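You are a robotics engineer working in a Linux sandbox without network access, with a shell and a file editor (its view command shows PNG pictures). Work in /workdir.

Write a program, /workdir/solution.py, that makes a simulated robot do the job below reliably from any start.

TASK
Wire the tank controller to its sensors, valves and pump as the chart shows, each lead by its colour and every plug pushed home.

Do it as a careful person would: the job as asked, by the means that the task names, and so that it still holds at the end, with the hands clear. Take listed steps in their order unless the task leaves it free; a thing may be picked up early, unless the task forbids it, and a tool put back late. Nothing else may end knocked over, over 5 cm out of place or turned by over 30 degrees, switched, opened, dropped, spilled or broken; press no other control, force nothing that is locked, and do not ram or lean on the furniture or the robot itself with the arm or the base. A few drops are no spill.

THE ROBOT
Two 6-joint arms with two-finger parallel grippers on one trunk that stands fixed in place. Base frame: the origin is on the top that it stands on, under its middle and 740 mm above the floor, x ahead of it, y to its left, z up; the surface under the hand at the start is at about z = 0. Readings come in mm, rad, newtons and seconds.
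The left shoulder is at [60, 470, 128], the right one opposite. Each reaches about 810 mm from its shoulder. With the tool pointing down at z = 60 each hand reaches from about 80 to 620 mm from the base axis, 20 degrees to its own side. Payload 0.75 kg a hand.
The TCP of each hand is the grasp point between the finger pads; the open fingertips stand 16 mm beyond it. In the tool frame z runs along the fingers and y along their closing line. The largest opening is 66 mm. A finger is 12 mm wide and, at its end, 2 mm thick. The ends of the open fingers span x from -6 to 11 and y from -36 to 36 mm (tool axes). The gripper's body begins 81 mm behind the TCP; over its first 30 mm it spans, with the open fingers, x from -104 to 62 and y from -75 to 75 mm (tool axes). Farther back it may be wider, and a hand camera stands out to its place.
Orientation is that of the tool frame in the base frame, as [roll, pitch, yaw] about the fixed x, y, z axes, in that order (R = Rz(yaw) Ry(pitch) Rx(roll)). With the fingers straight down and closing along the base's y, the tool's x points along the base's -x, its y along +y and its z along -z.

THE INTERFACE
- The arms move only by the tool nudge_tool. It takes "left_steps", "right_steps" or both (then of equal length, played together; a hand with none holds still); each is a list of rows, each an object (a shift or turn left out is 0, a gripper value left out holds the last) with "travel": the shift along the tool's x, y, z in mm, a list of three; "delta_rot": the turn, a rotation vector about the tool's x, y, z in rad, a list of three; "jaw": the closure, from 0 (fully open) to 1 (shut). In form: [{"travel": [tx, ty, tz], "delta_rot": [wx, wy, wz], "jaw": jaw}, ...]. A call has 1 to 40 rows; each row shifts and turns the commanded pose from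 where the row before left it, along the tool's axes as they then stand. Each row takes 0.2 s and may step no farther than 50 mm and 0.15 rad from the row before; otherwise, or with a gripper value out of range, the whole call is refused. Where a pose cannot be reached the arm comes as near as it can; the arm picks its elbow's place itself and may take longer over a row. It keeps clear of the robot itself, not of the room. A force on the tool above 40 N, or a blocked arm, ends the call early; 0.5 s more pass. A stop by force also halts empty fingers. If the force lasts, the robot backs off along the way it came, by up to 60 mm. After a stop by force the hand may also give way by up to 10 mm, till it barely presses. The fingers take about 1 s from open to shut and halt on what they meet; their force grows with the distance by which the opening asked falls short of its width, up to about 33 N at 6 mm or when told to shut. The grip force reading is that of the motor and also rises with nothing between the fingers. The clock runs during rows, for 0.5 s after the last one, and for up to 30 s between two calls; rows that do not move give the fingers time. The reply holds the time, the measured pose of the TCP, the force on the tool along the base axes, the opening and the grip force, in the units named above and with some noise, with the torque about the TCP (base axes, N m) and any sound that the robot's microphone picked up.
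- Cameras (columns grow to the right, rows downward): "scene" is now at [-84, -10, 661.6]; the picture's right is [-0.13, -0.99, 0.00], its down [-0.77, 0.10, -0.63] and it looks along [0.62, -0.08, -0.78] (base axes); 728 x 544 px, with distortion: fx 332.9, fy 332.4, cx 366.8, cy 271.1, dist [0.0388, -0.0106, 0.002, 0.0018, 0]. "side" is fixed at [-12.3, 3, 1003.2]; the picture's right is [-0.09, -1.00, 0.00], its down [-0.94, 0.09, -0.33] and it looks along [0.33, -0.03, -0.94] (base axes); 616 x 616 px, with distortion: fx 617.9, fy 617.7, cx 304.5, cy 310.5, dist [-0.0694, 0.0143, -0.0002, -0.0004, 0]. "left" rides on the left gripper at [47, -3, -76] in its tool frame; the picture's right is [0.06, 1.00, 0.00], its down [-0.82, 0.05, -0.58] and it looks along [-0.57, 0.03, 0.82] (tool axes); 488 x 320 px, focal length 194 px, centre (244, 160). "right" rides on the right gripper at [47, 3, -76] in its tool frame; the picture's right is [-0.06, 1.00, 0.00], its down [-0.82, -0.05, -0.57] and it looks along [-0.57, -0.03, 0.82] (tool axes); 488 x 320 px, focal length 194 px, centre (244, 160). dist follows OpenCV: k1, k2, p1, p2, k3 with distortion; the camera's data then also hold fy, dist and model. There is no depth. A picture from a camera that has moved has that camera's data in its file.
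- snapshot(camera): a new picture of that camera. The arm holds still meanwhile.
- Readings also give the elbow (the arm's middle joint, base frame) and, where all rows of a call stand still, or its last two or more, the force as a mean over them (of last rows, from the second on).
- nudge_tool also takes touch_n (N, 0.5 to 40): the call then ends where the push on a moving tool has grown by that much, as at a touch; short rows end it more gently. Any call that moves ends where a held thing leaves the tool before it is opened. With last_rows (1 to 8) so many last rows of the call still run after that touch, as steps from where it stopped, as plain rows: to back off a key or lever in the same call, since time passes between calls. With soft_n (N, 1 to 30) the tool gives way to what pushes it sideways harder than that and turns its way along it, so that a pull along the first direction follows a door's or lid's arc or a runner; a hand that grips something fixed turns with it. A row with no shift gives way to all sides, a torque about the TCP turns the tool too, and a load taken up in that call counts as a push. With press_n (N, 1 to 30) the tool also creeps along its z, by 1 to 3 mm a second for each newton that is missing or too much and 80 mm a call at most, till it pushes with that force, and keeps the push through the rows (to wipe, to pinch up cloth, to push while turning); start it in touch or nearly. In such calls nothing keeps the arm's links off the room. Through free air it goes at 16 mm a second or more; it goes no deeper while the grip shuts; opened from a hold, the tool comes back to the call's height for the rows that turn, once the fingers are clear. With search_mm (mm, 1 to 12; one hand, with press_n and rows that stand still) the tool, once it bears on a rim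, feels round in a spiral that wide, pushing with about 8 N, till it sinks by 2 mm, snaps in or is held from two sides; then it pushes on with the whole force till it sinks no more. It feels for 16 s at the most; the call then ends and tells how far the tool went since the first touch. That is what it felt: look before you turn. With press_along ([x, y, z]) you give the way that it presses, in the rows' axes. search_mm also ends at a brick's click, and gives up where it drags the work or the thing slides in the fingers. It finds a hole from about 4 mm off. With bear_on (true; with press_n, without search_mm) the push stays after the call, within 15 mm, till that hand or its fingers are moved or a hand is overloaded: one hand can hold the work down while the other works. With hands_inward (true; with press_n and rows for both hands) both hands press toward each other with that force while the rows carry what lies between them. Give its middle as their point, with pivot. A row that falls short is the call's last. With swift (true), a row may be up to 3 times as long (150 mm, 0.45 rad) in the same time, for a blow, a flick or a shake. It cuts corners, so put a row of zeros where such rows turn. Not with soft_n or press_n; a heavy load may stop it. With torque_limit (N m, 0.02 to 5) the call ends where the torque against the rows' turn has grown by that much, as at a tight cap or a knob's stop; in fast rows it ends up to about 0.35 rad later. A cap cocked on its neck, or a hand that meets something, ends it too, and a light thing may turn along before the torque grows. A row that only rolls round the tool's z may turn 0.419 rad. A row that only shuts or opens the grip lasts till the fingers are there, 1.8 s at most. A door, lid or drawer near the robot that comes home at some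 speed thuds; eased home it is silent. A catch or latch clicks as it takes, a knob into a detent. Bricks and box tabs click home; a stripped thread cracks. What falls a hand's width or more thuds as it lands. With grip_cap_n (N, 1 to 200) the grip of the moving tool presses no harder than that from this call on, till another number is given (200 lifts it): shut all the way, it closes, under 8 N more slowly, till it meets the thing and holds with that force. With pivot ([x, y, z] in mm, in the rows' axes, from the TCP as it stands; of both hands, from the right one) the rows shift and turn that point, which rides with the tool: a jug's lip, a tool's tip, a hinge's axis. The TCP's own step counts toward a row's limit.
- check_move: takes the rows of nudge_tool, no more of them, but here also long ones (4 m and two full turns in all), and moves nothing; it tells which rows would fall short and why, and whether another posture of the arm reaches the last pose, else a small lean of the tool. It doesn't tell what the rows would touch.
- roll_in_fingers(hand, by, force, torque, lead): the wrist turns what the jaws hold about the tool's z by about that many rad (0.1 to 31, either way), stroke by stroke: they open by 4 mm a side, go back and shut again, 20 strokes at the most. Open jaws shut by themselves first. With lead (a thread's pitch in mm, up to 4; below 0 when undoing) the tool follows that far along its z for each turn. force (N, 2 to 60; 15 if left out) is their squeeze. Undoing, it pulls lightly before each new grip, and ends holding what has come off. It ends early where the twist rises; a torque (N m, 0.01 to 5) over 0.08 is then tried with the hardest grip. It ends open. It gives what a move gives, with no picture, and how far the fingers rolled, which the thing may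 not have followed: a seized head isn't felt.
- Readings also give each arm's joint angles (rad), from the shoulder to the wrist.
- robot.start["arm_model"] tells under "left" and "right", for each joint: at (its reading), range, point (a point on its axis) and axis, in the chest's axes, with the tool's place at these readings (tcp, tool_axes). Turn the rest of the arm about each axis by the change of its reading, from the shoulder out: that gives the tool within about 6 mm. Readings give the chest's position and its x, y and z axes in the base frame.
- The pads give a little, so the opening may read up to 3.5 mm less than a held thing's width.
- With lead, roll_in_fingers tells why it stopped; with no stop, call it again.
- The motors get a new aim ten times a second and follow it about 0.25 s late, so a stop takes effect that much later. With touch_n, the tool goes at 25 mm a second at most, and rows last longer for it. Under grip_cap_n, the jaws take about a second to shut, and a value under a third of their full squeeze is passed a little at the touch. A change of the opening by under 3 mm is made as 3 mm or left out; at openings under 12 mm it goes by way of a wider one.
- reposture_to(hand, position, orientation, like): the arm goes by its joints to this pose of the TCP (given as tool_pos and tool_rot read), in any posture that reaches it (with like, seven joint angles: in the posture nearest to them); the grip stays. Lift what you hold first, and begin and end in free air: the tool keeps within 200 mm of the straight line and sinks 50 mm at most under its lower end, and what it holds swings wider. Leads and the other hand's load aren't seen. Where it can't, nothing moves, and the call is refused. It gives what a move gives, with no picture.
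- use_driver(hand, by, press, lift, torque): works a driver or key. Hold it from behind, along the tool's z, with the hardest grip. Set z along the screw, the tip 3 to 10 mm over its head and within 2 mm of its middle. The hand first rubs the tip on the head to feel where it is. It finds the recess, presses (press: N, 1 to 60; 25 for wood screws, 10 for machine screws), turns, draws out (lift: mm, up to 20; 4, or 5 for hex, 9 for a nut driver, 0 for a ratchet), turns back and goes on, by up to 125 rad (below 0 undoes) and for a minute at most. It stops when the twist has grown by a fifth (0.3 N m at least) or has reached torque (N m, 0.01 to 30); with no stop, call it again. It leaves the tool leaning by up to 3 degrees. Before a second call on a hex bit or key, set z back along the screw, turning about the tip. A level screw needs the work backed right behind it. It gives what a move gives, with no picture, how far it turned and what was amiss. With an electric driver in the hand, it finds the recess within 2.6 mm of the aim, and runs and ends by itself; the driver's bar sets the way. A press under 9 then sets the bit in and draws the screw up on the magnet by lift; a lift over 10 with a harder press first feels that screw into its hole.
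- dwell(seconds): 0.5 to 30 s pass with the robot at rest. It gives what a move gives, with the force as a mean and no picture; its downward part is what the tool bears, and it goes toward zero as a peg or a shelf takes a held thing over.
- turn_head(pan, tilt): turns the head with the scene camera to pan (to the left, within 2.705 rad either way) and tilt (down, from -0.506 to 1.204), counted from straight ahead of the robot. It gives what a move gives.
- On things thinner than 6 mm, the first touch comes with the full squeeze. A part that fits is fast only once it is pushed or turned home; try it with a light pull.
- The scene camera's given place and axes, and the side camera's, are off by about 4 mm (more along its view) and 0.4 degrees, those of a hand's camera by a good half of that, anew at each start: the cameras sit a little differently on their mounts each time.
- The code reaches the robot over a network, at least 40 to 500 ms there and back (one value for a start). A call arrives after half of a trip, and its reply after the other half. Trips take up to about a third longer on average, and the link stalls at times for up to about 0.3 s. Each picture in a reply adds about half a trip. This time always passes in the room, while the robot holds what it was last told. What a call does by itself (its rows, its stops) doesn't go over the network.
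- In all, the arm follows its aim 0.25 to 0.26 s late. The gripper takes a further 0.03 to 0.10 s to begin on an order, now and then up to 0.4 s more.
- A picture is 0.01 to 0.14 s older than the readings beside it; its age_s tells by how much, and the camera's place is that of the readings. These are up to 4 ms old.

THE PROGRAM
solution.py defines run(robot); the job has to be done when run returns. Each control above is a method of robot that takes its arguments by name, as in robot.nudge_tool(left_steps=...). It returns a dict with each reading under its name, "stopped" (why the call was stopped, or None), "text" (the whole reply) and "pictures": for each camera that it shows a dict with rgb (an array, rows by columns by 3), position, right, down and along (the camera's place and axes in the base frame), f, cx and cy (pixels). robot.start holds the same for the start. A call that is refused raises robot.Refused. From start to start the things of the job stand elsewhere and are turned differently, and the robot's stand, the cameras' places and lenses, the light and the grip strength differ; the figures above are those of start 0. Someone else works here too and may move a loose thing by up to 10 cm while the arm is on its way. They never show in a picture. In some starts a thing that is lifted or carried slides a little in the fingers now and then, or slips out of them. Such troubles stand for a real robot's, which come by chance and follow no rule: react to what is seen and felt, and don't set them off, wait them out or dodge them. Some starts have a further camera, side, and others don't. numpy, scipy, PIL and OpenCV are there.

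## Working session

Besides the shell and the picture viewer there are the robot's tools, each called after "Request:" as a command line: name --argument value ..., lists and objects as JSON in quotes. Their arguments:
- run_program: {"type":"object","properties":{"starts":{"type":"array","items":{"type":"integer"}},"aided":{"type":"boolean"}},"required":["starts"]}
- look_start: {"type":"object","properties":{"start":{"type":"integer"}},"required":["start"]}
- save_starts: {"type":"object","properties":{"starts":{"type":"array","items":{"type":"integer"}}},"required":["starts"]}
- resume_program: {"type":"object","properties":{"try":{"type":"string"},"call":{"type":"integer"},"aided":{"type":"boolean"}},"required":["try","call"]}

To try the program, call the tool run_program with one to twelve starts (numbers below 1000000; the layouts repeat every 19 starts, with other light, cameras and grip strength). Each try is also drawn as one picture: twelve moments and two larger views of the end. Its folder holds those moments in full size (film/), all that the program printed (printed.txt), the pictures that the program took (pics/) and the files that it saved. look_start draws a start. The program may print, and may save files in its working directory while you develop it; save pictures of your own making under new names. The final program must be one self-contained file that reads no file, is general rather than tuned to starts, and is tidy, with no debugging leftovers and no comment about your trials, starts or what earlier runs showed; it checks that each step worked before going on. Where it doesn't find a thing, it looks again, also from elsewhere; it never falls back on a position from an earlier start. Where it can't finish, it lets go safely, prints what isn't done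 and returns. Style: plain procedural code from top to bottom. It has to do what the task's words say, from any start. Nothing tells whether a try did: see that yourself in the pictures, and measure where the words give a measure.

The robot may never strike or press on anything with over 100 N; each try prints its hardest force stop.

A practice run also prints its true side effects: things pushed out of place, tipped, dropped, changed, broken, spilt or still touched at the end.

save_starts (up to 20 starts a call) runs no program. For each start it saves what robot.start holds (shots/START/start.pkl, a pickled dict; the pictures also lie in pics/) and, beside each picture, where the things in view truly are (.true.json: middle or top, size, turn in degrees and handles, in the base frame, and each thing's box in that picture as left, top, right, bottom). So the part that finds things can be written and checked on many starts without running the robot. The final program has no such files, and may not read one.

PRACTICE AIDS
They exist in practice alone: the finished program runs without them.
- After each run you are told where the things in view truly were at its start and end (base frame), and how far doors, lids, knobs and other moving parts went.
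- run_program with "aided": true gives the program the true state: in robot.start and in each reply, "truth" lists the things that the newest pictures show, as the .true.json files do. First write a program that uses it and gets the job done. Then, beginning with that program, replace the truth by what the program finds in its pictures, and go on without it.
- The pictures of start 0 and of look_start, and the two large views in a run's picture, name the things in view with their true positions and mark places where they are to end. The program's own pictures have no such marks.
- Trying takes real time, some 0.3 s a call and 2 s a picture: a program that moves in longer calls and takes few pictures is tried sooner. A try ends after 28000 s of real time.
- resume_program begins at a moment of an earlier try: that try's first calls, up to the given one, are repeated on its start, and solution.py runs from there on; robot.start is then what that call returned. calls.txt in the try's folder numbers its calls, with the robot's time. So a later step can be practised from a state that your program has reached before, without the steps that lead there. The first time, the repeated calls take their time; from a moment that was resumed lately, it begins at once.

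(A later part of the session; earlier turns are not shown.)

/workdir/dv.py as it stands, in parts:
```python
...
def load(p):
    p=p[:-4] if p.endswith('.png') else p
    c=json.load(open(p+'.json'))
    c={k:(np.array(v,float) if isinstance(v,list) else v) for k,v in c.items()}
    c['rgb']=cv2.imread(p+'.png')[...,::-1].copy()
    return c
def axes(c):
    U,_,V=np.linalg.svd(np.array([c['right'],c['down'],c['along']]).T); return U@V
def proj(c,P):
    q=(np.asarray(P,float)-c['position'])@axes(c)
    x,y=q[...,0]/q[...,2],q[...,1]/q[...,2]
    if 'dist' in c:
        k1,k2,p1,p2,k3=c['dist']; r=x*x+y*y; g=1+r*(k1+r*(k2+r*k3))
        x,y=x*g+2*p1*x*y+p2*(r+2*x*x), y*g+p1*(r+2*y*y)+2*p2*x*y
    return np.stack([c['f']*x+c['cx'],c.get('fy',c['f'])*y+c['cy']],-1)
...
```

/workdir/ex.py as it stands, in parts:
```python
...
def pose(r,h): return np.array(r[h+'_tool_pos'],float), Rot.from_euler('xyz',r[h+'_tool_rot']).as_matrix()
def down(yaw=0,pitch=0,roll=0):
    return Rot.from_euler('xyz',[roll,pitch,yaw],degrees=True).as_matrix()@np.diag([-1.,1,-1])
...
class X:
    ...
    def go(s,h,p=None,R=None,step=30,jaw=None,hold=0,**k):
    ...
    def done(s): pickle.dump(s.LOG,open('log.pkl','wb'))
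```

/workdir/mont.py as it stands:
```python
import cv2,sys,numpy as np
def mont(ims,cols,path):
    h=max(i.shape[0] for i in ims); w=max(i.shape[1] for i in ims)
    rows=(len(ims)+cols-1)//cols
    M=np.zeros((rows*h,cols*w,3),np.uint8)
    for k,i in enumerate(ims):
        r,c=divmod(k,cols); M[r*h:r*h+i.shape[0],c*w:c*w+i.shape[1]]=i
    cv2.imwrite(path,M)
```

View /workdir/v/a.png

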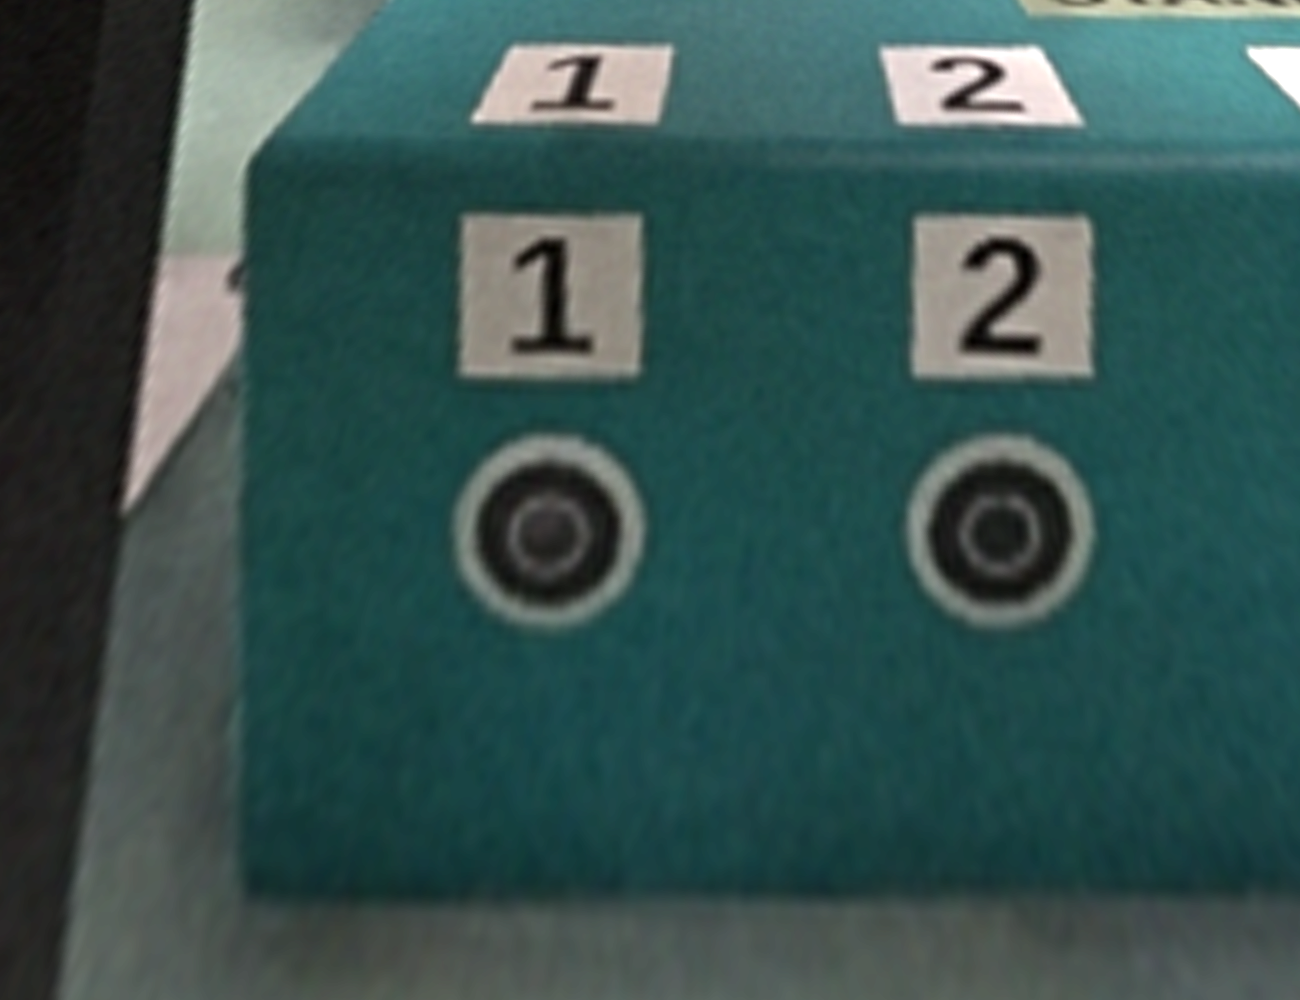

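```bash
cd /workdir; cat > edge.py <<'E'
from dv import *
from scipy.optimize import least_squares
from scipy.ndimage import map_coordinates as mc
np.set_printoptions(precision=2,suppress=True,linewidth=200)
def rect(c,u,v,a,b,n=5):
    c,u,v=map(np.array,(c,u,v)); P=[];N=[]
    for t in np.linspace(-.75,.75,n):
        for s in(-1,1):
            P+=[c+s*a*u+t*b*v,c+s*b*v+t*a*u]; N+=[-s*u,-s*v]
    return P,N
def ring(c,r,sg,n=16):
    D=[np.array([0,np.cos(a),np.sin(a)]) for a in np.arange(n)*2*np.pi/n]
    return [np.array(c)+r*d for d in D],[sg*d for d in D]
X_,Y_,Z_=np.eye(3)
def ctrl(m):
    w,hh,zl,w2,d2,x2,H,r1,r2=m; P=[];N=[];F=[]
    for y in(90,45,0,-45,-90):
        for (p,n),f in((rect((0,y,zl),Y_,Z_,w,hh),-X_),(rect((x2,y,H),Y_,X_,w2,d2),Z_),(ring((0,y,38),r1,1),-X_),(ring((0,y,38),r2,-1),-X_)):
            P+=p;N+=n;F+=[f]*len(p)
    return np.array(P),np.array(N),np.array(F)
M0=np.array([9,8,61.3,10,9,15.3,75.2,7.25,9.5])
def moved(c,v):
    R=Rot.from_rotvec(v[3:6]).as_matrix()@axes(c); return dict(c,position=c['position']+v[:3],right=R[:,0],down=R[:,1],along=R[:,2])
def measure(c,g,mask,P,N,F,r):
    T=np.cross(F,N); uv=proj(c,P); t=proj(c,P+T*.1)-uv; n=np.c_[-t[:,1],t[:,0]]; n/=np.linalg.norm(n,axis=1)[:,None]
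    n*=np.sign((n*(proj(c,P+N*.1)-uv)).sum(1))[:,None]
    s=np.arange(-r,r+.01,.25); Q=uv[:,None]+s[None,:,None]*n[:,None]
    I=lambda q:mc(g,[q[...,1],q[...,0]],order=3,mode='nearest',prefilter=False)
    D=I(Q+.5*n[:,None])-I(Q-.5*n[:,None])
    k=D.argmax(1); i=np.arange(len(P)); kk=np.clip(k,1,len(s)-2)
    a,b,d=D[i,kk-1],D[i,kk],D[i,kk+1]
    off=s[kk]+.25*np.clip(.5*(a-d)/np.minimum(a-2*b+d,-1e-6),-1,1)
    view=c['position']-P; cosv=(view*F).sum(1)/np.linalg.norm(view,axis=1)
    ok=(k==kk)&(b>6)&(mc(mask.astype(float),[uv[:,1],uv[:,0]],order=0,cval=0)>0)&(cosv>.3)&(view@c['along']<0)
    return ok,uv+off[:,None]*n,n
def fit(c,mask,P,N,F,rs=(4,3,2,1.5,1.2),v=None):
    g=c['rgb'][...,0].astype(float); v=np.zeros(6) if v is None else v
    for r in rs:
        ok,q,n=measure(moved(c,v),g,mask,P,N,F,r)
        s=least_squares(lambda v:np.r_[((proj(moved(c,v),P[ok])-q[ok])*n[ok]).sum(1),v[:3]/20,v[3:]/.1],v,loss='soft_l1',f_scale=.3,x_scale=[1,1,1,.01,.01,.01]); v=s.x
    return v,ok,q,n,np.median(abs(s.fun))
def coarse(c,mask,P,N,F,R=26):
    g=cv2.GaussianBlur(c['rgb'][...,0].astype(np.float32),(0,0),1.2); gx=cv2.Sobel(g,-1,1,0)*mask; gy=cv2.Sobel(g,-1,0,1)*mask
    m=np.hypot(gx,gy)+30; gx/=m; gy/=m; best=(-1,None)
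    for roll in np.radians([-6,-3,0,3,6]):
        k=moved(c,np.r_[0,0,0,roll*c['along']]); ok,q,n=measure(k,g,np.ones_like(mask),P,N,F,1); uv=proj(k,P)
        d=np.stack(np.meshgrid(np.arange(-R,R+1),np.arange(-R,R+1)),-1).reshape(-1,2)
        Q=np.round(uv[None]+d[:,None]).astype(int); x=np.clip(Q[...,0],0,487); y=np.clip(Q[...,1],0,319)
        sc=(gx[y,x]*n[:,0]+gy[y,x]*n[:,1]).sum(1); j=sc.argmax()
        if sc[j]>best[0]: best=(sc[j],np.r_[0,0,0,roll*c['along']-d[j,0]/194*c['down']*.9+d[j,1]/194*c['right']*.9])
    return best[1]
E
cat > fit1.py <<'E'
from edge import *; from ex import pose
import sys
L=pickle.load(open('runs/003_start0/log.pkl','rb'))
out=[];ims=[]
for h in('left','right'):
    S=[l for l in L if l['kind']=='snap' and l['cam']==h]
    mx=np.percentile([l['pic']['rgb'].max(2) for l in S if l['tag']!='step'],90,axis=0); mask=cv2.erode((mx>(50 if h=='left' else 75)).astype(np.uint8),np.ones((7,7)),borderValue=0)>0
    P,N,F=ctrl(M0); P=P+[415,-15,0]; prev=None
    for l in S:
        if l['tag']=='dev': continue
        c=l['pic']
        if prev is None: v=coarse(c,mask,P,N,F); 
        else:
            k=moved(c,prev); v=prev+coarse(k,mask,P,N,F,8 if l['tag']=='cal' else 2)
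        v,ok,q,n,e=fit(c,mask,P,N,F,v=v); 
        if ok.sum()>120: prev=v
        p,R=pose(l['r'],h); Q=Rot.from_rotvec(v[3:]).as_matrix(); dt=c['position']+v[:3]+Q@(p-c['position'])-p
        print(h,l['tag'],p,'tcp err',dt,'rot',np.degrees(v[3:]),'tool',np.degrees(R.T@v[3:]),ok.sum(),round(e,2))
        out.append(dict(h=h,tag=l['tag'],v=v,ok=ok,q=q,n=n,c={k:c[k] for k in c if k!='rgb'},r=l['r'],e=e))
        if l['tag']=='cal':
            im=c['rgb'][...,::-1].copy()
            for u in proj(moved(c,v),P[ok]): im[int(round(u[1])),int(round(u[0]))]=(0,0,255)
            ims.append(im)
mont(ims[:8]+ims[14:22],4,'v/a.png'); pickle.dump(out,open('fit1.pkl','wb'))
E
python3 fit1.py
```

```text
left cal [296.9   1.  166.7] tcp err [ 2.21  4.19 -3.72] rot [ 2.56 -1.81 -2.14] tool [-1.92 -1.77  2.76] 282 0.22
left cal [298.2   1.9 103.9] tcp err [ 1.43  5.35 -4.13] rot [ 2.21 -1.51 -2.84] tool [-2.19 -1.51  2.85] 289 0.14
left cal [331.5  51.2  82.2] tcp err [ 0.16  4.51 -3.79] rot [ 2.25 -1.33 -3.22] tool [-2.28 -1.38  3.18] 223 0.12
left cal [359.1  53.6  63.8] tcp err [-0.78  4.2  -3.71] rot [ 2.37 -1.21 -3.29] tool [-2.37 -1.23  3.28] 181 0.12
left cal [360.8 -38.9  62.3] tcp err [-3.1   8.19 -4.66] rot [ 2.23 -1.38 -2.  ] tool [-2.24 -1.36  2.01] 204 0.12
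left cal [326.2 -38.5  48.4] tcp err [ 0.22  4.44 -1.25] rot [ 2.57 -1.93 -2.55] tool [-1.58 -1.99  3.22] 175 0.1
left cal [298.7  12.4  51.5] tcp err [1.28 2.26 0.18] rot [ 2.54 -1.79 -2.97] tool [-1.07 -1.86  3.73] 206 0.12
left cal [297.9  13.   91. ] tcp err [ 1.5   4.89 -1.08] rot [ 2.19 -0.85 -2.9 ] tool [-0.93 -1.81  3.13] 173 0.14
left cal [299.5  12.   81.7] tcp err [ 1.82  4.08 -2.93] rot [ 2.37 -1.65 -3.05] tool [-2.35 -0.32  3.47] 246 0.15
left cal [339.   13.3 131.3] tcp err [-1.16  4.97 -4.96] rot [ 2.18 -1.53 -2.53] tool [ 0.22 -2.64  2.54] 229 0.17
left cal [338.8  12.6 132. ] tcp err [-1.55  4.29 -4.6 ] rot [ 2.15 -1.48 -2.48] tool [ 1.45 -2.16  2.49] 129 0.17
left cal [381.7  11.8 157.3] tcp err [-4.18  6.98 -6.84] rot [ 2.21 -1.21 -1.64] tool [-1.46 -2.07  1.63] 344 0.22
left cal [355.   -2.8 108.3] tcp err [-1.45  5.72 -4.59] rot [ 2.26 -1.43 -2.41] tool [-1.42 -2.31  2.36] 268 0.15
left cal [345.5  -2.2  37.2] tcp err [-1.36  5.27 -3.02] rot [ 2.22 -1.61 -3.04] tool [-1.3  -2.49  2.98] 171 0.16
left step [345.4  -2.2  38.1] tcp err [-1.39  5.16 -3.06] rot [ 2.23 -1.58 -3.04] tool [-1.33 -2.45  2.99] 171 0.16
left step [347.1  -1.7  38.7] tcp err [-1.31  5.28 -3.17] rot [ 2.27 -1.49 -2.99] tool [-1.4  -2.38  2.95] 170 0.16
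left step [350.   -0.1  38.8] tcp err [-1.29  5.37 -3.23] rot [ 2.27 -1.47 -3.02] tool [-1.41 -2.36  2.97] 163 0.15
left step [351.7   0.4  40.5] tcp err [-1.64  5.32 -3.25] rot [ 2.3  -1.48 -2.97] tool [-1.43 -2.38  2.93] 165 0.15
left step [351.6   0.2  40.6] tcp err [-1.61  5.37 -3.3 ] rot [ 2.33 -1.47 -2.94] tool [-1.46 -2.38  2.91] 164 0.14
left step [351.6  -0.5  42.3] tcp err [-1.51  5.45 -3.46] rot [ 2.33 -1.54 -2.96] tool [-1.44 -2.43  2.93] 167 0.17
left step [349.6  -2.2  43. ] tcp err [-1.23  5.22 -3.6 ] rot [ 2.31 -1.61 -2.92] tool [-1.38 -2.49  2.9 ] 170 0.15
left step [347.8  -3.4  43. ] tcp err [-1.2   5.24 -3.43] rot [ 2.28 -1.59 -3.  ] tool [-1.36 -2.44  2.98] 168 0.15
left step [345.6  -4.9  43.5] tcp err [-1.25  5.41 -3.26] rot [ 2.25 -1.48 -2.94] tool [-1.39 -2.34  2.92] 165 0.15
left step [344.1  -4.9  42.6] tcp err [-1.52  5.48 -3.53] rot [ 2.23 -1.58 -3.  ] tool [-1.32 -2.42  2.98] 168 0.14
left step [342.5  -5.   41.5] tcp err [-1.44  5.46 -3.16] rot [ 2.21 -1.53 -2.99] tool [-1.33 -2.38  2.96] 168 0.13
left step [342.4  -4.9  41.6] tcp err [-1.41  5.44 -3.14] rot [ 2.21 -1.49 -3.  ] tool [-1.34 -2.35  2.97] 168 0.13
left step [342.9  -4.7  41.9] tcp err [-1.37  5.4  -3.28] rot [ 2.22 -1.57 -3.  ] tool [-1.31 -2.42  2.97] 167 0.14
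left step [345.2  -3.5  42.2] tcp err [-1.29  5.4  -3.21] rot [ 2.25 -1.59 -2.98] tool [-1.33 -2.44  2.96] 170 0.17
left step [344.   -1.5  37.6] tcp err [-1.3   5.49 -3.44] rot [ 2.27 -1.59 -2.99] tool [-1.35 -2.47  2.94] 172 0.17
left step [343.6  -0.1  38. ] tcp err [-1.34  5.24 -3.13] rot [ 2.23 -1.42 -3.07] tool [-1.4  -2.31  3.02] 165 0.15
left step [342.5   1.8  36.7] tcp err [-1.23  5.43 -3.3 ] rot [ 2.2  -1.55 -3.11] tool [-1.31 -2.42  3.06] 162 0.15
left step [341.8   2.9  37.6] tcp err [-1.16  5.43 -3.41] rot [ 2.21 -1.58 -3.13] tool [-1.3  -2.44  3.08] 160 0.15
left step [341.8   2.9  37.9] tcp err [-1.14  5.35 -3.27] rot [ 2.22 -1.46 -3.11] tool [-1.37 -2.34  3.06] 160 0.16
left step [342.6   1.8  40.6] tcp err [-1.27  5.31 -3.12] rot [ 2.19 -1.47 -3.1 ] tool [-1.34 -2.32  3.07] 158 0.15
left step [343.5   0.2  44.6] tcp err [-1.24  5.41 -3.26] rot [ 2.26 -1.49 -3.03] tool [-1.38 -2.34  3.01] 169 0.16
left step [345.6  -3.   50.9] tcp err [-1.17  5.29 -3.58] rot [ 2.33 -1.47 -2.94] tool [-1.45 -2.32  2.95] 198 0.12
left step [346.7  -4.9  50.8] tcp err [-1.23  5.32 -3.46] rot [ 2.32 -1.38 -2.9 ] tool [-1.48 -2.24  2.91] 200 0.13
left step [348.3  -7.3  51. ] tcp err [-1.39  5.35 -3.38] rot [ 2.34 -1.39 -2.87] tool [-1.5  -2.26  2.88] 199 0.14
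left step [349.   -8.5  50.3] tcp err [-1.3   5.39 -3.51] rot [ 2.35 -1.5  -2.84] tool [-1.46 -2.36  2.85] 197 0.13
left step [348.3  -7.4  48.3] tcp err [-1.36  5.53 -3.58] rot [ 2.33 -1.53 -2.88] tool [-1.43 -2.39  2.88] 185 0.14
left step [347.2  -5.5  44.6] tcp err [-1.33  5.35 -3.59] rot [ 2.29 -1.55 -2.91] tool [-1.38 -2.42  2.89] 173 0.14
left step [346.2  -3.9  40.2] tcp err [-1.49  5.36 -3.33] rot [ 2.26 -1.59 -2.97] tool [-1.34 -2.46  2.93] 169 0.16
left step [346.2  -3.9  40.5] tcp err [-1.53  5.37 -3.34] rot [ 2.25 -1.58 -2.99] tool [-1.34 -2.45  2.95] 169 0.15
left step [345.8  -3.3  40.8] tcp err [-1.54  5.44 -3.16] rot [ 2.23 -1.47 -2.99] tool [-1.36 -2.34  2.95] 169 0.17
left step [345.4  -2.5  41.5] tcp err [-1.38  5.4  -3.21] rot [ 2.25 -1.45 -3.  ] tool [-1.4  -2.35  2.94] 170 0.16
left step [344.9  -1.8  42.9] tcp err [-1.31  5.38 -3.42] rot [ 2.26 -1.44 -2.95] tool [-1.4  -2.36  2.88] 168 0.14
left step [345.3  -2.4  43.8] tcp err [-1.24  5.4  -3.48] rot [ 2.26 -1.48 -2.96] tool [-1.4  -2.38  2.9 ] 172 0.14
left step [345.5  -2.7  43.3] tcp err [-1.41  5.31 -3.22] rot [ 2.24 -1.5  -2.98] tool [-1.36 -2.39  2.93] 168 0.14
left step [345.8  -3.1  43. ] tcp err [-1.57  5.24 -3.28] rot [ 2.24 -1.43 -3.01] tool [-1.39 -2.31  2.98] 168 0.13
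left step [346.2  -3.6  42.7] tcp err [-1.57  5.39 -3.16] rot [ 2.23 -1.48 -3.01] tool [-1.36 -2.34  2.99] 169 0.14
left step [346.   -2.9  39.4] tcp err [-1.42  5.44 -3.38] rot [ 2.28 -1.53 -3.  ] tool [-1.39 -2.41  2.97] 169 0.17
left step [345.6  -2.3  38. ] tcp err [-1.48  5.58 -3.36] rot [ 2.26 -1.56 -3.04] tool [-1.36 -2.43  3.  ] 170 0.15
left step [346.   -2.8  38. ] tcp err [-1.32  5.21 -3.29] rot [ 2.26 -1.6  -3.01] tool [-1.33 -2.46  2.99] 169 0.17
left step [345.9  -2.5  38.1] tcp err [-1.23  5.29 -3.05] rot [ 2.25 -1.4  -3.04] tool [-1.41 -2.28  3.01] 169 0.17
left step [346.   -2.9  40.8] tcp err [-1.19  5.4  -3.46] rot [ 2.29 -1.59 -2.97] tool [-1.36 -2.46  2.94] 168 0.18
left step [346.1  -3.   41.6] tcp err [-1.22  5.47 -3.49] rot [ 2.3  -1.6  -2.99] tool [-1.37 -2.48  2.96] 169 0.15
right cal [299.9  -3.  161.1] tcp err [ 4.46  6.   -4.94] rot [ 0.2  -0.78 -3.32] tool [ 0.65 -0.77  3.27] 239 0.12
right cal [300.7  -0.4 103. ] tcp err [ 3.35  5.32 -5.23] rot [-0.85 -0.76 -3.33] tool [ 0.87 -0.75  3.32] 297 0.11
right cal [330.3  46.5  87. ] tcp err [ 1.44  3.41 -5.65] rot [-0.89 -0.69 -3.72] tool [ 0.91 -0.67  3.72] 248 0.11
right cal [345.5  42.8  76.3] tcp err [ 0.93  3.58 -5.13] rot [-0.83 -0.71 -3.7 ] tool [ 0.84 -0.71  3.7 ] 261 0.13
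right cal [344.7 -55.   67.5] tcp err [ 1.63  6.35 -4.88] rot [-0.97 -0.69 -3.08] tool [ 0.94 -0.64  3.09] 238 0.16
right cal [311.4 -55.7  65.9] tcp err [ 3.06  7.47 -2.53] rot [ 0.42 -0.73 -2.82] tool [ 0.53 -0.67  2.82] 164 0.11
right cal [281.7  -8.5  77. ] tcp err [ 3.92  6.85 -2.06] rot [ 0.94 -0.8  -2.77] tool [ 0.32 -0.82  2.9 ] 202 0.08
right cal [282.5  -7.1  92.9] tcp err [ 2.9   6.41 -3.93] rot [-0.11 -0.29 -2.98] tool [ 0.73 -0.14  2.91] 226 0.11
right cal [284.9  -5.9 105.5] tcp err [ 4.62  4.36 -3.88] rot [-0.2  -1.07 -3.17] tool [ 0.22 -1.03  3.18] 216 0.09
right cal [325.   -6.9 146.4] tcp err [ 2.21  2.95 -6.17] rot [-0.79 -0.88 -3.32] tool [-0.34 -1.15  3.32] 281 0.12
right cal [324.9  -6.4 146.5] tcp err [ 1.37  2.39 -5.79] rot [-0.94 -0.81 -3.42] tool [-0.8  -0.96  3.42] 140 0.13
right cal [363.5  -6.2 173.6] tcp err [ 0.72  3.51 -7.89] rot [-0.86 -0.72 -3.84] tool [ 0.4  -1.06  3.84] 339 0.15
right cal [337.5  10.2 120.3] tcp err [ 2.36  4.25 -5.74] rot [-0.91 -0.89 -3.44] tool [ 0.38 -1.15  3.46] 251 0.12
right cal [330.2  11.3  55.1] tcp err [ 2.57  3.94 -4.52] rot [-0.98 -0.76 -3.22] tool [ 0.49 -1.08  3.24] 226 0.15
right step [330.3  11.6  55. ] tcp err [ 2.56  3.92 -4.36] rot [-0.97 -0.67 -3.2 ] tool [ 0.53 -1.01  3.21] 233 0.14
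right step [330.2  10.8  53.5] tcp err [ 2.35  4.12 -4.36] rot [-0.97 -0.89 -3.22] tool [ 0.43 -1.19  3.24] 216 0.16
right step [332.4   9.7  53.6] tcp err [ 2.19  3.97 -4.52] rot [-0.99 -0.8  -3.24] tool [ 0.48 -1.13  3.26] 219 0.16
right step [334.3   8.5  53.9] tcp err [ 2.51  4.11 -4.33] rot [-1.01 -0.7  -3.29] tool [ 0.55 -1.06  3.31] 221 0.13
right step [334.4   8.5  54.1] tcp err [ 2.51  4.1  -4.31] rot [-1.01 -0.72 -3.28] tool [ 0.54 -1.07  3.3 ] 220 0.13
right step [333.8   9.   54.3] tcp err [ 2.34  3.84 -4.3 ] rot [-0.99 -0.66 -3.23] tool [ 0.55 -1.01  3.25] 224 0.14
right step [333.    9.5  54.7] tcp err [ 2.39  4.21 -4.43] rot [-1.01 -0.74 -3.28] tool [ 0.53 -1.1   3.3 ] 225 0.13
right step [331.   10.8  55.2] tcp err [ 2.51  4.19 -4.57] rot [-0.99 -0.74 -3.28] tool [ 0.51 -1.08  3.29] 228 0.14
right step [329.   12.   55.2] tcp err [ 2.25  3.81 -4.46] rot [-0.97 -0.7  -3.2 ] tool [ 0.52 -1.04  3.21] 231 0.13
right step [326.   13.8  55.4] tcp err [ 2.43  3.88 -4.28] rot [-0.95 -0.82 -3.2 ] tool [ 0.44 -1.14  3.21] 225 0.14
right step [325.1  14.2  55.3] tcp err [ 2.46  3.97 -4.3 ] rot [-0.93 -0.77 -3.17] tool [ 0.45 -1.08  3.18] 227 0.14
right step [324.5  14.4  55.5] tcp err [ 2.4   3.97 -4.21] rot [-0.94 -0.7  -3.16] tool [ 0.48 -1.03  3.17] 230 0.13
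right step [324.9  14.2  55.6] tcp err [ 2.18  4.33 -4.53] rot [-0.96 -0.79 -3.19] tool [ 0.46 -1.11  3.2 ] 228 0.14
right step [327.5  13.3  56.3] tcp err [ 2.42  4.03 -4.26] rot [-0.93 -0.76 -3.18] tool [ 0.45 -1.09  3.19] 232 0.15
right step [328.8  15.6  61.7] tcp err [ 2.5   3.93 -4.4 ] rot [-0.92 -0.73 -3.23] tool [ 0.46 -1.09  3.22] 253 0.13
right step [329.5  16.7  62.4] tcp err [ 2.38  3.99 -4.35] rot [-0.93 -0.71 -3.24] tool [ 0.47 -1.08  3.24] 256 0.13
right step [330.4  17.9  62.9] tcp err [ 2.38  3.89 -4.48] rot [-0.93 -0.74 -3.27] tool [ 0.46 -1.1   3.27] 263 0.13
right step [331.3  19.8  62.8] tcp err [ 2.43  3.86 -4.52] rot [-0.9  -0.71 -3.24] tool [ 0.45 -1.07  3.23] 266 0.12
right step [331.3  19.6  61.7] tcp err [ 2.47  3.93 -4.42] rot [-0.94 -0.79 -3.26] tool [ 0.44 -1.15  3.26] 264 0.12
right step [329.5  16.5  54.3] tcp err [ 2.27  3.97 -4.22] rot [-0.95 -0.75 -3.19] tool [ 0.47 -1.07  3.21] 229 0.15
right step [328.1  13.7  48.7] tcp err [ 2.33  4.   -4.08] rot [-0.98 -0.87 -3.18] tool [ 0.44 -1.16  3.21] 210 0.15
right step [327.4  12.1  49. ] tcp err [ 2.56  3.95 -4.36] rot [-1.   -0.89 -3.2 ] tool [ 0.45 -1.18  3.23] 209 0.14
right step [326.2  10.4  48.8] tcp err [ 2.31  3.74 -4.3 ] rot [-0.98 -0.81 -3.16] tool [ 0.47 -1.11  3.19] 205 0.15
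right step [325.6   8.5  49.3] tcp err [ 2.47  3.93 -4.34] rot [-1.01 -0.82 -3.19] tool [ 0.49 -1.13  3.21] 195 0.14
right step [324.8   7.4  49.5] tcp err [ 2.2   3.96 -4.47] rot [-1.02 -0.92 -3.21] tool [ 0.45 -1.22  3.24] 193 0.15
right step [325.3   8.3  51.3] tcp err [ 2.33  3.91 -4.49] rot [-0.98 -0.87 -3.18] tool [ 0.44 -1.19  3.2 ] 202 0.14
right step [327.5  11.9  60.2] tcp err [ 2.49  3.91 -4.29] rot [-0.97 -0.7  -3.28] tool [ 0.51 -1.07  3.28] 241 0.14
right step [327.6  12.1  60.4] tcp err [ 2.58  3.85 -4.33] rot [-0.97 -0.68 -3.27] tool [ 0.52 -1.06  3.27] 242 0.13
right step [328.4  13.4  65.2] tcp err [ 2.2   4.09 -4.51] rot [-0.92 -0.71 -3.23] tool [ 0.46 -1.08  3.22] 254 0.13
right step [328.5  13.8  67.1] tcp err [ 2.6   3.96 -4.72] rot [-0.92 -0.8  -3.26] tool [ 0.42 -1.15  3.26] 259 0.11
right step [328.3  13.4  67.1] tcp err [ 2.3   3.74 -4.41] rot [-0.9  -0.74 -3.22] tool [ 0.43 -1.09  3.22] 259 0.12
right step [328.6  13.7  69.2] tcp err [ 2.53  4.09 -4.75] rot [-0.93 -0.77 -3.25] tool [ 0.44 -1.13  3.25] 263 0.13
right step [328.6  13.8  69.3] tcp err [ 2.43  4.01 -4.66] rot [-0.91 -0.75 -3.21] tool [ 0.43 -1.1   3.21] 263 0.13
right step [329.2  14.3  69.3] tcp err [ 2.34  3.95 -4.59] rot [-0.9  -0.75 -3.24] tool [ 0.43 -1.11  3.24] 265 0.12
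right step [329.2  14.6  67.2] tcp err [ 2.45  3.96 -4.61] rot [-0.91 -0.71 -3.22] tool [ 0.46 -1.07  3.22] 262 0.12
right step [329.2  14.8  64.8] tcp err [ 2.42  3.94 -4.43] rot [-0.91 -0.71 -3.21] tool [ 0.46 -1.08  3.21] 260 0.12
right step [329.3  15.1  64.4] tcp err [ 2.42  3.88 -4.39] rot [-0.91 -0.68 -3.18] tool [ 0.48 -1.05  3.17] 260 0.13
right step [329.2  14.3  60.4] tcp err [ 2.45  3.97 -4.44] rot [-0.95 -0.71 -3.25] tool [ 0.49 -1.09  3.24] 244 0.14
right step [329.5  14.7  60.1] tcp err [ 2.37  4.03 -4.52] rot [-0.93 -0.7  -3.25] tool [ 0.48 -1.08  3.24] 245 0.13
right step [329.2  14.2  59. ] tcp err [ 2.47  3.84 -4.48] rot [-0.95 -0.75 -3.24] tool [ 0.47 -1.13  3.23] 239 0.13
right step [328.7  13.2  59.1] tcp err [ 2.45  4.01 -4.64] rot [-0.97 -0.74 -3.24] tool [ 0.49 -1.11  3.24] 236 0.15
right step [328.7  13.4  59.8] tcp err [ 2.21  4.19 -4.49] rot [-0.97 -0.73 -3.24] tool [ 0.49 -1.11  3.24] 238 0.13
```

```bash
cd /workdir; cat > fit2.py <<'E'
from edge import *; from ex import pose; from kin import *
S=pickle.load(open('shots/0/start.pkl','rb'))
O=pickle.load(open('fit1.pkl','rb'))
A={h:Arm(S['arm_model'][h],np.array([0,0,128.])) for h in('left','right')}
O=[o for o in O if o['tag']=='cal']
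for o in O:
    h=o['h']; o['p'],o['R']=pose(o['r'],h); o['qq']=A[h].ik(o['p'],o['R'],np.array(o['r'][h+'_joint angles'])[IDX]); o['J']=A[h].fk(o['qq'])[2]
def pred(o,x,flex):
    k=0 if o['h']=='left' else 1; d=x[12*k:12*k+6].copy(); cm=x[12*k+6:12*k+12]
    J=o['J']; 
    if flex:
        pw=o['p']-o['R'][:,2]*150; Jz=J[2]+np.cross(J[3:].T,pw-o['p'])[:,2]
        d=d-Jz*x[27:33]*1e-5
    p,R,_=A[o['h']].fk(o['qq']+d); Q=R@o['R'].T
    pos=p+Q@(o['c']['position']-o['p'])+R@cm[:3]; Rc=rot(R@cm[3:])@Q@axes(o['c'])
    B=rot(np.array([0,0,-x[26]])); c0=np.array([415,-15,0.]); pos=B@(pos-c0-[x[24],x[25],0])+c0; Rc=B@Rc
    return dict(o['c'],position=pos,right=Rc[:,0],down=Rc[:,1],along=Rc[:,2])
for flex in(0,1):
    def f(x):
        P,N,F=ctrl(x[33:42]); P=P+[415,-15,0]; P[:,1]=(P[:,1]+15)*x[42]-15; P[:,0]=(P[:,0]-415)*x[42]+415; P[:,2]*=x[42]; r=[]
        for o in O: r.append(((proj(pred(o,x,flex),P[o['ok']])-o['q'][o['ok']])*o['n'][o['ok']]).sum(1))
        pr=np.r_[[.03]*6,[2]*3,[.004]*3]
        return np.r_[np.concatenate(r),x[:24]/np.r_[pr,pr],x[24:27]/[10,10,.02],x[27:33]/5,(x[33:42]-M0)/2]
    s=least_squares(f,np.r_[np.zeros(33),M0,1],loss='soft_l1',f_scale=.3,x_scale='jac'); x=s.x
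    print('flex',flex,np.median(abs(s.fun)),'\n',np.degrees(x[:6]),x[6:9],np.degrees(x[9:12]),'\n',np.degrees(x[12:18]),x[18:21],np.degrees(x[21:24]),'\n',x[24:26],np.degrees(x[26]),x[27:33],x[33:42],x[42]*45)
# friction
L=pickle.load(open('runs/003_start0/log.pkl','rb'))
G=[l for l in L if l['kind']=='go']
for lo,hi,h in((15,57,'left'),(79,121,'right')):
    g=G[lo:hi]; Q=[];T=[];C=[]
    for l in g:
        p,R=pose(l['r'],h); q=A[h].ik(p,R,np.array(l['r'][h+'_joint angles'])[IDX]); Q.append(q); J=A[h].fk(q)[2]; J[:3]/=1000
        T.append(J.T@np.r_[l['r'][h+'_force'],l['r'][h+'_ft_torque']])
    Q=np.array(Q);T=np.array(T)
    def f(v):
        B=rot(np.array([0,0,v[3]])); out=[]
        for l,q,t in zip(g,Q,T):
            qc=A[h].ik(B@(l['cmd'][0]-[360,0,60])+[360,0,60]+v[:3],rot(v[4:6].tolist()*1 and np.r_[v[4:6],0])@B@l['cmd'][1],q); out.append(qc-q)
        return np.array(out)
    v0=np.r_[np.mean([pose(l['r'],h)[0]-l['cmd'][0] for l in g],0),np.radians(25.85 if h=='left' else -29.05),0,0]
    D=f(v0)
    for j in range(6):
        k=np.polyfit(D[:,j],T[:,j],1); print(h,j,'kp',k[0].round(1),'range mrad',np.ptp(D[:,j]*1000).round(1),'tau range',T[:,j].min().round(2),T[:,j].max().round(2),'corr',np.corrcoef(D[:,j],T[:,j])[0,1].round(2))
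    if h=='left': print(np.c_[D*1000,(Q-Q[0])*1000])
E
python3 fit2.py
```

```text
flex 0 0.2402760872301044 
 [ 0.73  0.85 -1.33 -2.48  1.44 -1.9 ] [ 1.96 -0.03  0.07] [-0.22 -0.09  0.03] 
 [ 0.19  0.41 -0.62 -1.06  0.59  3.4 ] [0.44 1.67 1.49] [-0.05 -0.28  0.04] 
 [ 3.24 -4.67] 0.0057785730087242405 [ 0.  0. -0. -0. -0.  0.] [ 8.95  8.   61.36  9.91  9.07 14.93 75.53  7.12  9.43] 46.009500951249656
flex 1 0.18335994860815646 
 [ 0.92  1.34  0.22 -2.56  1.52 -1.7 ] [ 1.61  0.65 -1.09] [-0.05 -0.11  0.01] 
 [ 0.41  0.83  0.93 -1.21  0.63  3.73] [-0.21  1.06  0.95] [-0.14 -0.18  0.06] 
 [ 1.98 -4.66] -0.06791623428334635 [-0.   -1.07 -9.46  0.71 10.23 -0.01] [ 8.96  8.01 61.35  9.92  9.06 14.87 75.59  7.11  9.44] 45.98025403765159
left 0 kp -14.0 range mrad 8.3 tau range -0.49 1.13 corr -0.07
left 1 kp 30.3 range mrad 37.3 tau range -1.61 1.93 corr 0.32
left 2 kp -174.2 range mrad 34.6 tau range -3.18 2.86 corr -0.76
left 3 kp -39.5 range mrad 2.0 tau range -0.17 0.39 corr -0.23
left 4 kp 243.0 range mrad 17.2 tau range -2.48 1.98 corr 0.78
left 5 kp -2.0 range mrad 9.4 tau range -0.05 0.04 corr -0.19
[[ -3.16 -17.39  20.59  -0.16 -22.89  -2.56   0.     0.     0.     0.     0.     0.  ]
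 [ -3.61 -16.23  20.47  -0.31 -21.94  -3.98  -3.16  -0.23  -1.62   0.15  -0.14  -2.18]
 [ -1.26 -15.93  20.24  -0.19 -22.02  -0.65  -9.1    0.43  -3.19   0.02   0.78  -9.1 ]
 [ -1.62 -11.94  18.55  -0.57 -20.33  -1.96 -12.33  -2.57  -3.36   0.41  -0.03 -11.39]
 [  1.63 -13.43  21.67  -0.58 -21.97   1.29 -11.99  -2.08  -4.62   0.41   0.74 -11.05]
 [  4.67 -13.01  26.66  -0.89 -24.39   5.37 -11.43  -3.45  -7.8    0.72   2.31 -11.53]
 [  2.89 -15.14  33.01   1.07 -28.41   3.28  -6.05  -2.25 -12.42  -1.23   5.52  -5.84]
 [  2.67 -14.49  31.81   0.83 -25.87   3.1   -2.23  -3.79  -9.55  -1.     2.2   -2.06]
 [  1.49 -15.68  35.7    0.79 -28.58   1.93   2.55  -3.46 -11.85  -0.95   4.17   2.72]
 [  2.72 -15.37  32.07   0.95 -27.25   3.13   4.93  -4.59  -6.69  -1.11   2.13   5.13]
 [  3.7  -15.4   28.39   1.1  -25.54   4.09   7.56  -5.34  -1.54  -1.26  -0.27   7.78]
 [  0.03 -13.87  25.86   1.09 -24.54   0.41   7.62  -6.09  -0.48  -1.26  -0.59   7.84]
 [ -2.62 -13.21  25.65   1.11 -24.98  -2.24   6.67  -5.92  -1.8   -1.27   0.57   6.89]
 [ -1.49 -10.92  22.38   0.97 -22.01  -2.09   1.93  -7.36  -0.13  -1.13  -1.65   3.13]
 [ -1.4  -21.67  26.82  -0.19 -24.85  -0.79   1.51  -5.94  12.86   0.03  -6.91   1.5 ]
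 [ -1.05 -23.8   32.07  -0.18 -27.96  -0.45   0.82 -12.96  24.66   0.02 -11.7    0.81]
 [ -1.35 -24.64  29.11  -0.08 -25.16  -0.76   0.78 -21.09  44.32  -0.07 -22.24   0.77]
 [ -1.72 -25.76  34.16  -0.18 -28.09  -1.11   0.8  -28.8   55.65   0.02 -26.86   0.77]
 [ -1.37 -16.67  18.29  -0.18 -21.32  -0.76   0.8  -29.07  55.14   0.02 -26.08   0.77]
 [ -0.62  -5.99   7.65  -0.74 -15.38   0.09   0.39 -30.77  49.08   0.58 -24.28   0.27]
 [ -0.87   4.73   1.28   0.62 -12.57  -0.42   0.98 -32.34  38.4   -0.78 -19.19   1.12]
 [  0.1   11.49   9.94  -0.42 -16.85  -0.28   0.35 -29.77  12.31   0.26  -6.81   1.32]
 [  0.35  10.28  11.77  -0.42 -17.47  -0.02   0.42 -19.04  -7.34   0.26   2.11   1.41]
 [  0.91   5.75  20.83  -0.42 -22.01   0.53   0.19  -4.78 -34.66   0.26  15.17   1.19]
 [  1.2    8.12  13.97  -0.42 -17.52   0.82   0.23   2.8  -46.51   0.26  19.44   1.24]
 [  0.68  -0.78  23.98  -0.03 -22.8    0.25   0.42   1.75 -37.81  -0.13  15.96   1.48]
 [  0.13 -11.13  30.92   0.79 -28.35  -1.43   0.64   2.37 -26.5   -0.95  12.99   2.81]
 [ -0.12 -21.7   35.83   0.43 -29.74  -1.63   0.56   3.42 -13.58  -0.59   6.08   2.67]
 [ -0.12 -23.12  32.72   0.43 -25.22  -1.62   0.56   3.18 -14.14  -0.59   6.88   2.67]
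 [ -0.24 -22.9   26.53   0.61 -21.23  -1.77   0.69   1.35 -11.7   -0.77   8.26   2.82]
 [  0.1  -23.54  23.26  -0.   -21.41  -0.32   0.34   0.43 -12.26  -0.16  13.82   1.37]
 [ -0.17 -24.66  23.23   0.42 -25.24  -1.65   0.61   0.02 -16.14  -0.59  23.09   2.71]
 [  0.01 -22.06  28.22   0.09 -28.84  -0.43   0.43  -1.06 -17.21  -0.25  21.26   1.48]
 [  0.14 -19.69  28.91  -0.21 -28.91  -1.25   0.3   -1.86 -14.08   0.04  15.93   2.31]
 [  0.37 -16.83  29.35  -0.57 -28.23  -0.98   0.08  -3.11 -10.77   0.41   9.89   2.03]
 [ -0.04 -13.46  28.83   0.99 -25.92  -0.64   0.48  -4.82  -6.58  -1.15   2.26   1.68]
 [  0.95 -13.13  23.84  -0.83 -23.43   0.66  -0.51  -3.45   2.     0.67  -5.52   0.38]
 [  0.86 -10.06  20.11  -0.74 -23.77   0.56  -0.42  -4.78   9.25   0.58 -10.44   0.48]
 [  0.4   -8.27  23.57   0.99 -25.85  -0.22   0.05  -4.78   9.22  -1.15 -13.59   1.25]
 [  0.52  -8.5   17.54   0.99 -19.59  -0.09  -0.08  -6.34  11.81  -1.16 -14.62   1.12]
 [  0.3   -9.87  22.47   0.99 -23.14  -0.3    0.14  -6.71   3.37  -1.15  -5.81   1.34]
 [  0.36 -11.58  21.6    0.99 -20.57  -0.23   0.08  -6.7    0.65  -1.15  -3.1    1.28]]
right 0 kp 25.9 range mrad 9.6 tau range -0.62 0.86 corr 0.19
right 1 kp 35.2 range mrad 36.2 tau range -1.2 1.3 corr 0.39
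right 2 kp -84.9 range mrad 32.6 tau range -2.72 2.47 corr -0.35
right 3 kp 65.1 range mrad 1.2 tau range -0.21 0.27 corr 0.14
right 4 kp 96.8 range mrad 21.5 tau range -2.32 1.84 corr 0.33
right 5 kp -2.6 range mrad 10.3 tau range -0.04 0.04 corr -0.33
```

```bash
cd /workdir; cat > solution.py <<'E'
import sys; sys.path.insert(0,'/workdir')
from ex import *; from kin import *
def run(robot):
    x=X(robot); rg=np.random.default_rng(0)
    x.go('right',[250,-400,243],down())
    h='left'; A=Arm(robot.start['arm_model'][h],np.array([0,0,128.]))
    for p,R in(([330,280,90],down(0,-20)),([330,60,90],down(0,-20))):
        r=robot.reposture_to(hand=h,position=p,orientation=list(Rot.from_matrix(R).as_euler('xyz'))); x.cmd[h]=(np.array(p,float),R); print(r['text'])
        x.go(h,hold=3)
        q0=A.ik(*x.cmd[h],np.array(r[h+'_joint angles'])[IDX]); d=np.zeros(6)
        for k in range(45):
            d=.85*d+rg.normal(size=6)*[.008,.012,.012,.012,.012,.012]
            a,B,_=A.fk(q0+d); x.go(h,a,B,hold=0 if k%3 else 3)
    r=robot.dwell(seconds=3); print(r['text'])
    r=robot.dwell(seconds=10); print(r['text'])
    print(robot.check_move(left_steps=[{'travel':[-500,0,0]}]))
    x.done()
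E
```

```text
(no output)
```

Request:
run_program --starts '[0]'

```text
start 0: the program ran to its end; ended at 139 s after 98 calls; force stops 0; side effects: none; picture: runs/004_start0/film.png
truly, at the start (base frame, mm): blue lead middle [187.0, -55.0, 3.0]; blue plug middle [149.0, 188.0, 7.0], turned -178.0 degrees; blue plug middle [226.0, -299.0, 7.0], turned -177.0 degrees; yellow lead middle [309.0, -96.0, 4.0]; yellow plug middle [255.0, 143.0, 7.0], turned -173.0 degrees; yellow plug middle [375.0, -331.0, 7.0], turned -173.0 degrees; green lead middle [283.0, 17.0, 4.0]; green plug middle [278.0, 261.0, 7.0], turned -176.0 degrees; green plug middle [296.0, -226.0, 7.0], turned -174.0 degrees; red lead middle [335.0, -108.0, 3.0]; red plug middle [348.0, 136.0, 7.0], turned 170.0 degrees; red plug middle [333.0, -349.0, 7.0], turned -171.0 degrees; white lead middle [372.0, 38.0, 3.0]; white plug middle [377.0, 284.0, 7.0], turned 169.0 degrees; white plug middle [393.0, -206.0, 7.0], turned -176.0 degrees; wiring chart middle [634.0, -30.0, 187.0], turned -90.0 degrees
truly, at the end (base frame, mm): blue lead middle [187.0, -55.0, 3.0]; blue plug middle [149.0, 188.0, 7.0], turned -178.0 degrees; blue plug middle [226.0, -299.0, 7.0], turned -177.0 degrees; yellow lead middle [309.0, -96.0, 4.0]; yellow plug middle [255.0, 143.0, 7.0], turned -173.0 degrees; yellow plug middle [375.0, -331.0, 7.0], turned -173.0 degrees; green lead middle [283.0, 17.0, 4.0]; green plug middle [278.0, 261.0, 7.0], turned -176.0 degrees; green plug middle [296.0, -226.0, 7.0], turned -174.0 degrees; red lead middle [335.0, -108.0, 3.0]; red plug middle [348.0, 136.0, 7.0], turned 170.0 degrees; red plug middle [333.0, -349.0, 7.0], turned -171.0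 degrees; white lead middle [372.0, 38.0, 3.0]; white plug middle [377.0, 284.0, 7.0], turned 169.0 degrees; white plug middle [393.0, -206.0, 7.0], turned -176.0 degrees; wiring chart middle [634.0, -30.0, 187.0], turned -90.0 degrees
F [1.0, -1.0, -3.1] w 66.0 0.0 
go left [327.5  53.8  70.8] at [324.6  57.2  59.2] err [ -2.9   3.4 -11.6] [1.11 0.82 0.4 ] t 120.0 F [-1.7, 3.9, -1.0] w 66.0 0.1 
go left [329.   63.   72.4] at [324.8  63.7  59.4] err [ -4.2   0.7 -13. ] [ 1.28  1.07 -0.25] t 121.7 F [1.2, -3.4, -1.0] w 66.0 0.1 
go left [327.6  64.7  64.2] at [325.6  64.4  59.3] err [-2.  -0.3 -4.9] [ 0.87  0.43 -0.37] t 122.7 F [0.1, 0.5, 0.7] w 66.0 0.1 
go left [327.9  54.1  74.9] at [326.7  60.6  60.6] err [ -1.2   6.5 -14.3] [2.11 0.9  0.62] t 123.8 F [-1.4, 1.6, -0.9] w 66.0 0.0 
time_s: 127.6
left_tool_pos: [327.0, 59.3, 62.1]
left_tool_rot: [3.087, 0.325, 3.107]
left_force: [0.1, 0.7, -1.5]
left_mean force: [-1.07, 1.9, -1.22]
left_ft_torque: [0.05, -0.03, 0.02]
left_grip_width: 66.0
left_gripper_force: 0.0
left_joint angles: [1.119, 0.473, 0.0, 1.499, -0.353, 1.091, 1.244]
left_elbow: [142.8, 299.2, 368.0]
right_tool_pos: [248.5, -401.4, 243.3]
right_tool_rot: [3.129, 0.005, 3.136]
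right_force: [-0.6, -0.1, -1.1]
right_mean force: [0.08, -0.03, -0.12]
right_ft_torque: [0.01, 0.0, 0.01]
right_grip_width: 66.0
right_gripper_force: 0.1
right_joint angles: [0.34, -0.529, 0.0, 2.014, 0.01, 1.649, 0.346]
right_elbow: [-34.1, -502.9, 417.1]
chest position: [-0.1, -0.0, 128.0]
chest axes: [[1.0, 0.0, 0.0], [0.0, 1.0, 0.0], [0.0, 0.0, 1.0]]
head pan, tilt: [-0.133, 0.894]
time_s: 138.4
left_tool_pos: [327.1, 58.1, 63.6]
left_tool_rot: [3.093, 0.326, 3.105]
left_force: [0.1, -0.2, 0.1]
left_mean force: [0.12, -0.2, -0.57]
left_ft_torque: [0.12, -0.01, 0.0]
left_grip_width: 66.0
left_gripper_force: 0.1
left_joint angles: [1.121, 0.471, 0.0, 1.496, -0.353, 1.089, 1.241]
left_elbow: [142.2, 300.1, 368.2]
right_tool_pos: [248.5, -401.4, 243.3]
right_tool_rot: [3.129, 0.005, 3.136]
right_force: [1.1, 0.3, 0.2]
right_mean force: [-0.04, 0.04, 0.04]
right_ft_torque: [0.0, 0.03, 0.01]
right_grip_width: 66.0
right_gripper_force: 0.0
right_joint angles: [0.34, -0.529, 0.0, 2.014, 0.01, 1.649, 0.346]
right_elbow: [-34.1, -502.9, 417.1]
chest position: [-0.1, -0.0, 128.0]
chest axes: [[1.0, 0.0, 0.0], [0.0, 1.0, 0.0], [0.0, 0.0, 1.0]]
head pan, tilt: [-0.133, 0.894]
{'stopped': None, 'text': 'left hand would fall short: row 1 (row 1: the arm is stretched; short by 306.0 mm and 0.0 rad; no clear posture reaches the last pose from here)', 'left hand would fall short': 'row 1 (row 1: the arm is stretched; short by 306.0 mm and 0.0 rad; no clear posture reaches the last pose from here)', 'pictures': {}}
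```

```bash
cd /workdir; cat > fit3.py <<'E'
from edge import *; from ex import pose; from kin import *
S=pickle.load(open('shots/0/start.pkl','rb')); h='left'
A=Arm(S['arm_model'][h],np.array([0,0,128.]))
L=pickle.load(open('runs/004_start0/log.pkl','rb'))[1:]
Q=[];C=[];T=[]
for l in L:
    p,R=pose(l['r'],h); q=A.ik(p,R,np.array(l['r'][h+'_joint angles'])[IDX]); Q.append(q); C.append(A.ik(*l['cmd'],q)); J=A.fk(q)[2]; J[:3]/=1000
    T.append(J.T@np.r_[l['r'][h+'_force'],l['r'][h+'_ft_torque']])
Q=np.array(Q)*1000;C=np.array(C)*1000;T=np.array(T)
im=np.full((1200,1900,3),255,np.uint8)
for j in range(6):
    y0=100+200*j
    for a,b in((0,46),(46,92)):
        m=C[a:b,j].mean()
        for D,col in((C,(0,0,255)),(Q,(255,0,0))):
            pts=np.c_[np.arange(a,b)*20+10,y0-(D[a:b,j]-m)*2].astype(np.int32); cv2.polylines(im,[pts],False,col)
            for p in pts: cv2.circle(im,tuple(map(int,p)),2,col)
        pts=np.c_[np.arange(a,b)*20+10,y0-T[a:b,j]*20].astype(np.int32); cv2.polylines(im,[pts],False,(0,160,0))
    print(j,np.percentile(C[:,j]-Q[:,j],[2,20,50,80,98]),np.polyfit(C[:,j]-Q[:,j],T[:,j],1)*1000,np.corrcoef(C[:,j]-Q[:,j],T[:,j])[0,1],T[:,j].std())
cv2.imwrite('v/a.png',im)
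print(np.linalg.lstsq(np.c_[(C-Q)/1000,np.ones(92)],T,rcond=None)[0])
E
python3 fit3.py
```

```text
0 [-5.47 -2.89 -0.39  2.75  5.03] [-4.89 25.88] -0.051480769559188705 0.2764296863558037
1 [-32.86 -20.45 -12.39  -5.04   2.05] [-17.67 -88.24] -0.2720757749995506 0.576138685231286
2 [-20.79 -14.24  -7.52   1.12   7.97] [-118.09 -708.96] -0.8062435690768732 1.1496892518444577
3 [-12.22  -5.98  -2.82   0.29   5.88] [-8.75  0.66] -0.23345153402029317 0.16147884483825695
4 [-11.76  -6.36  -2.23   2.27   8.55] [-13.03 -12.1 ] -0.09778684149344503 0.6912285303270419
5 [-9.49 -3.04  0.68  5.17 11.5 ] [ 0.38 -0.87] 0.05914442194114847 0.03202492451846439
[[ -12.43    2.27    6.79   -3.57    2.87    0.6 ]
 [ -14.46  -34.75   35.22   -0.57   40.38    0.08]
 [   7.96  -65.9  -118.44  -14.88  -54.11   -0.17]
 [  -1.2   -12.85    2.24  -10.46   11.19   -5.21]
 [  -0.71  -20.59  -53.34   -7.73  -39.43   -0.55]
 [   7.03  -10.43   -7.95   -2.84   -1.58   -2.43]
 [  -0.12   -0.83   -0.34   -0.13    0.13   -0.02]]
```

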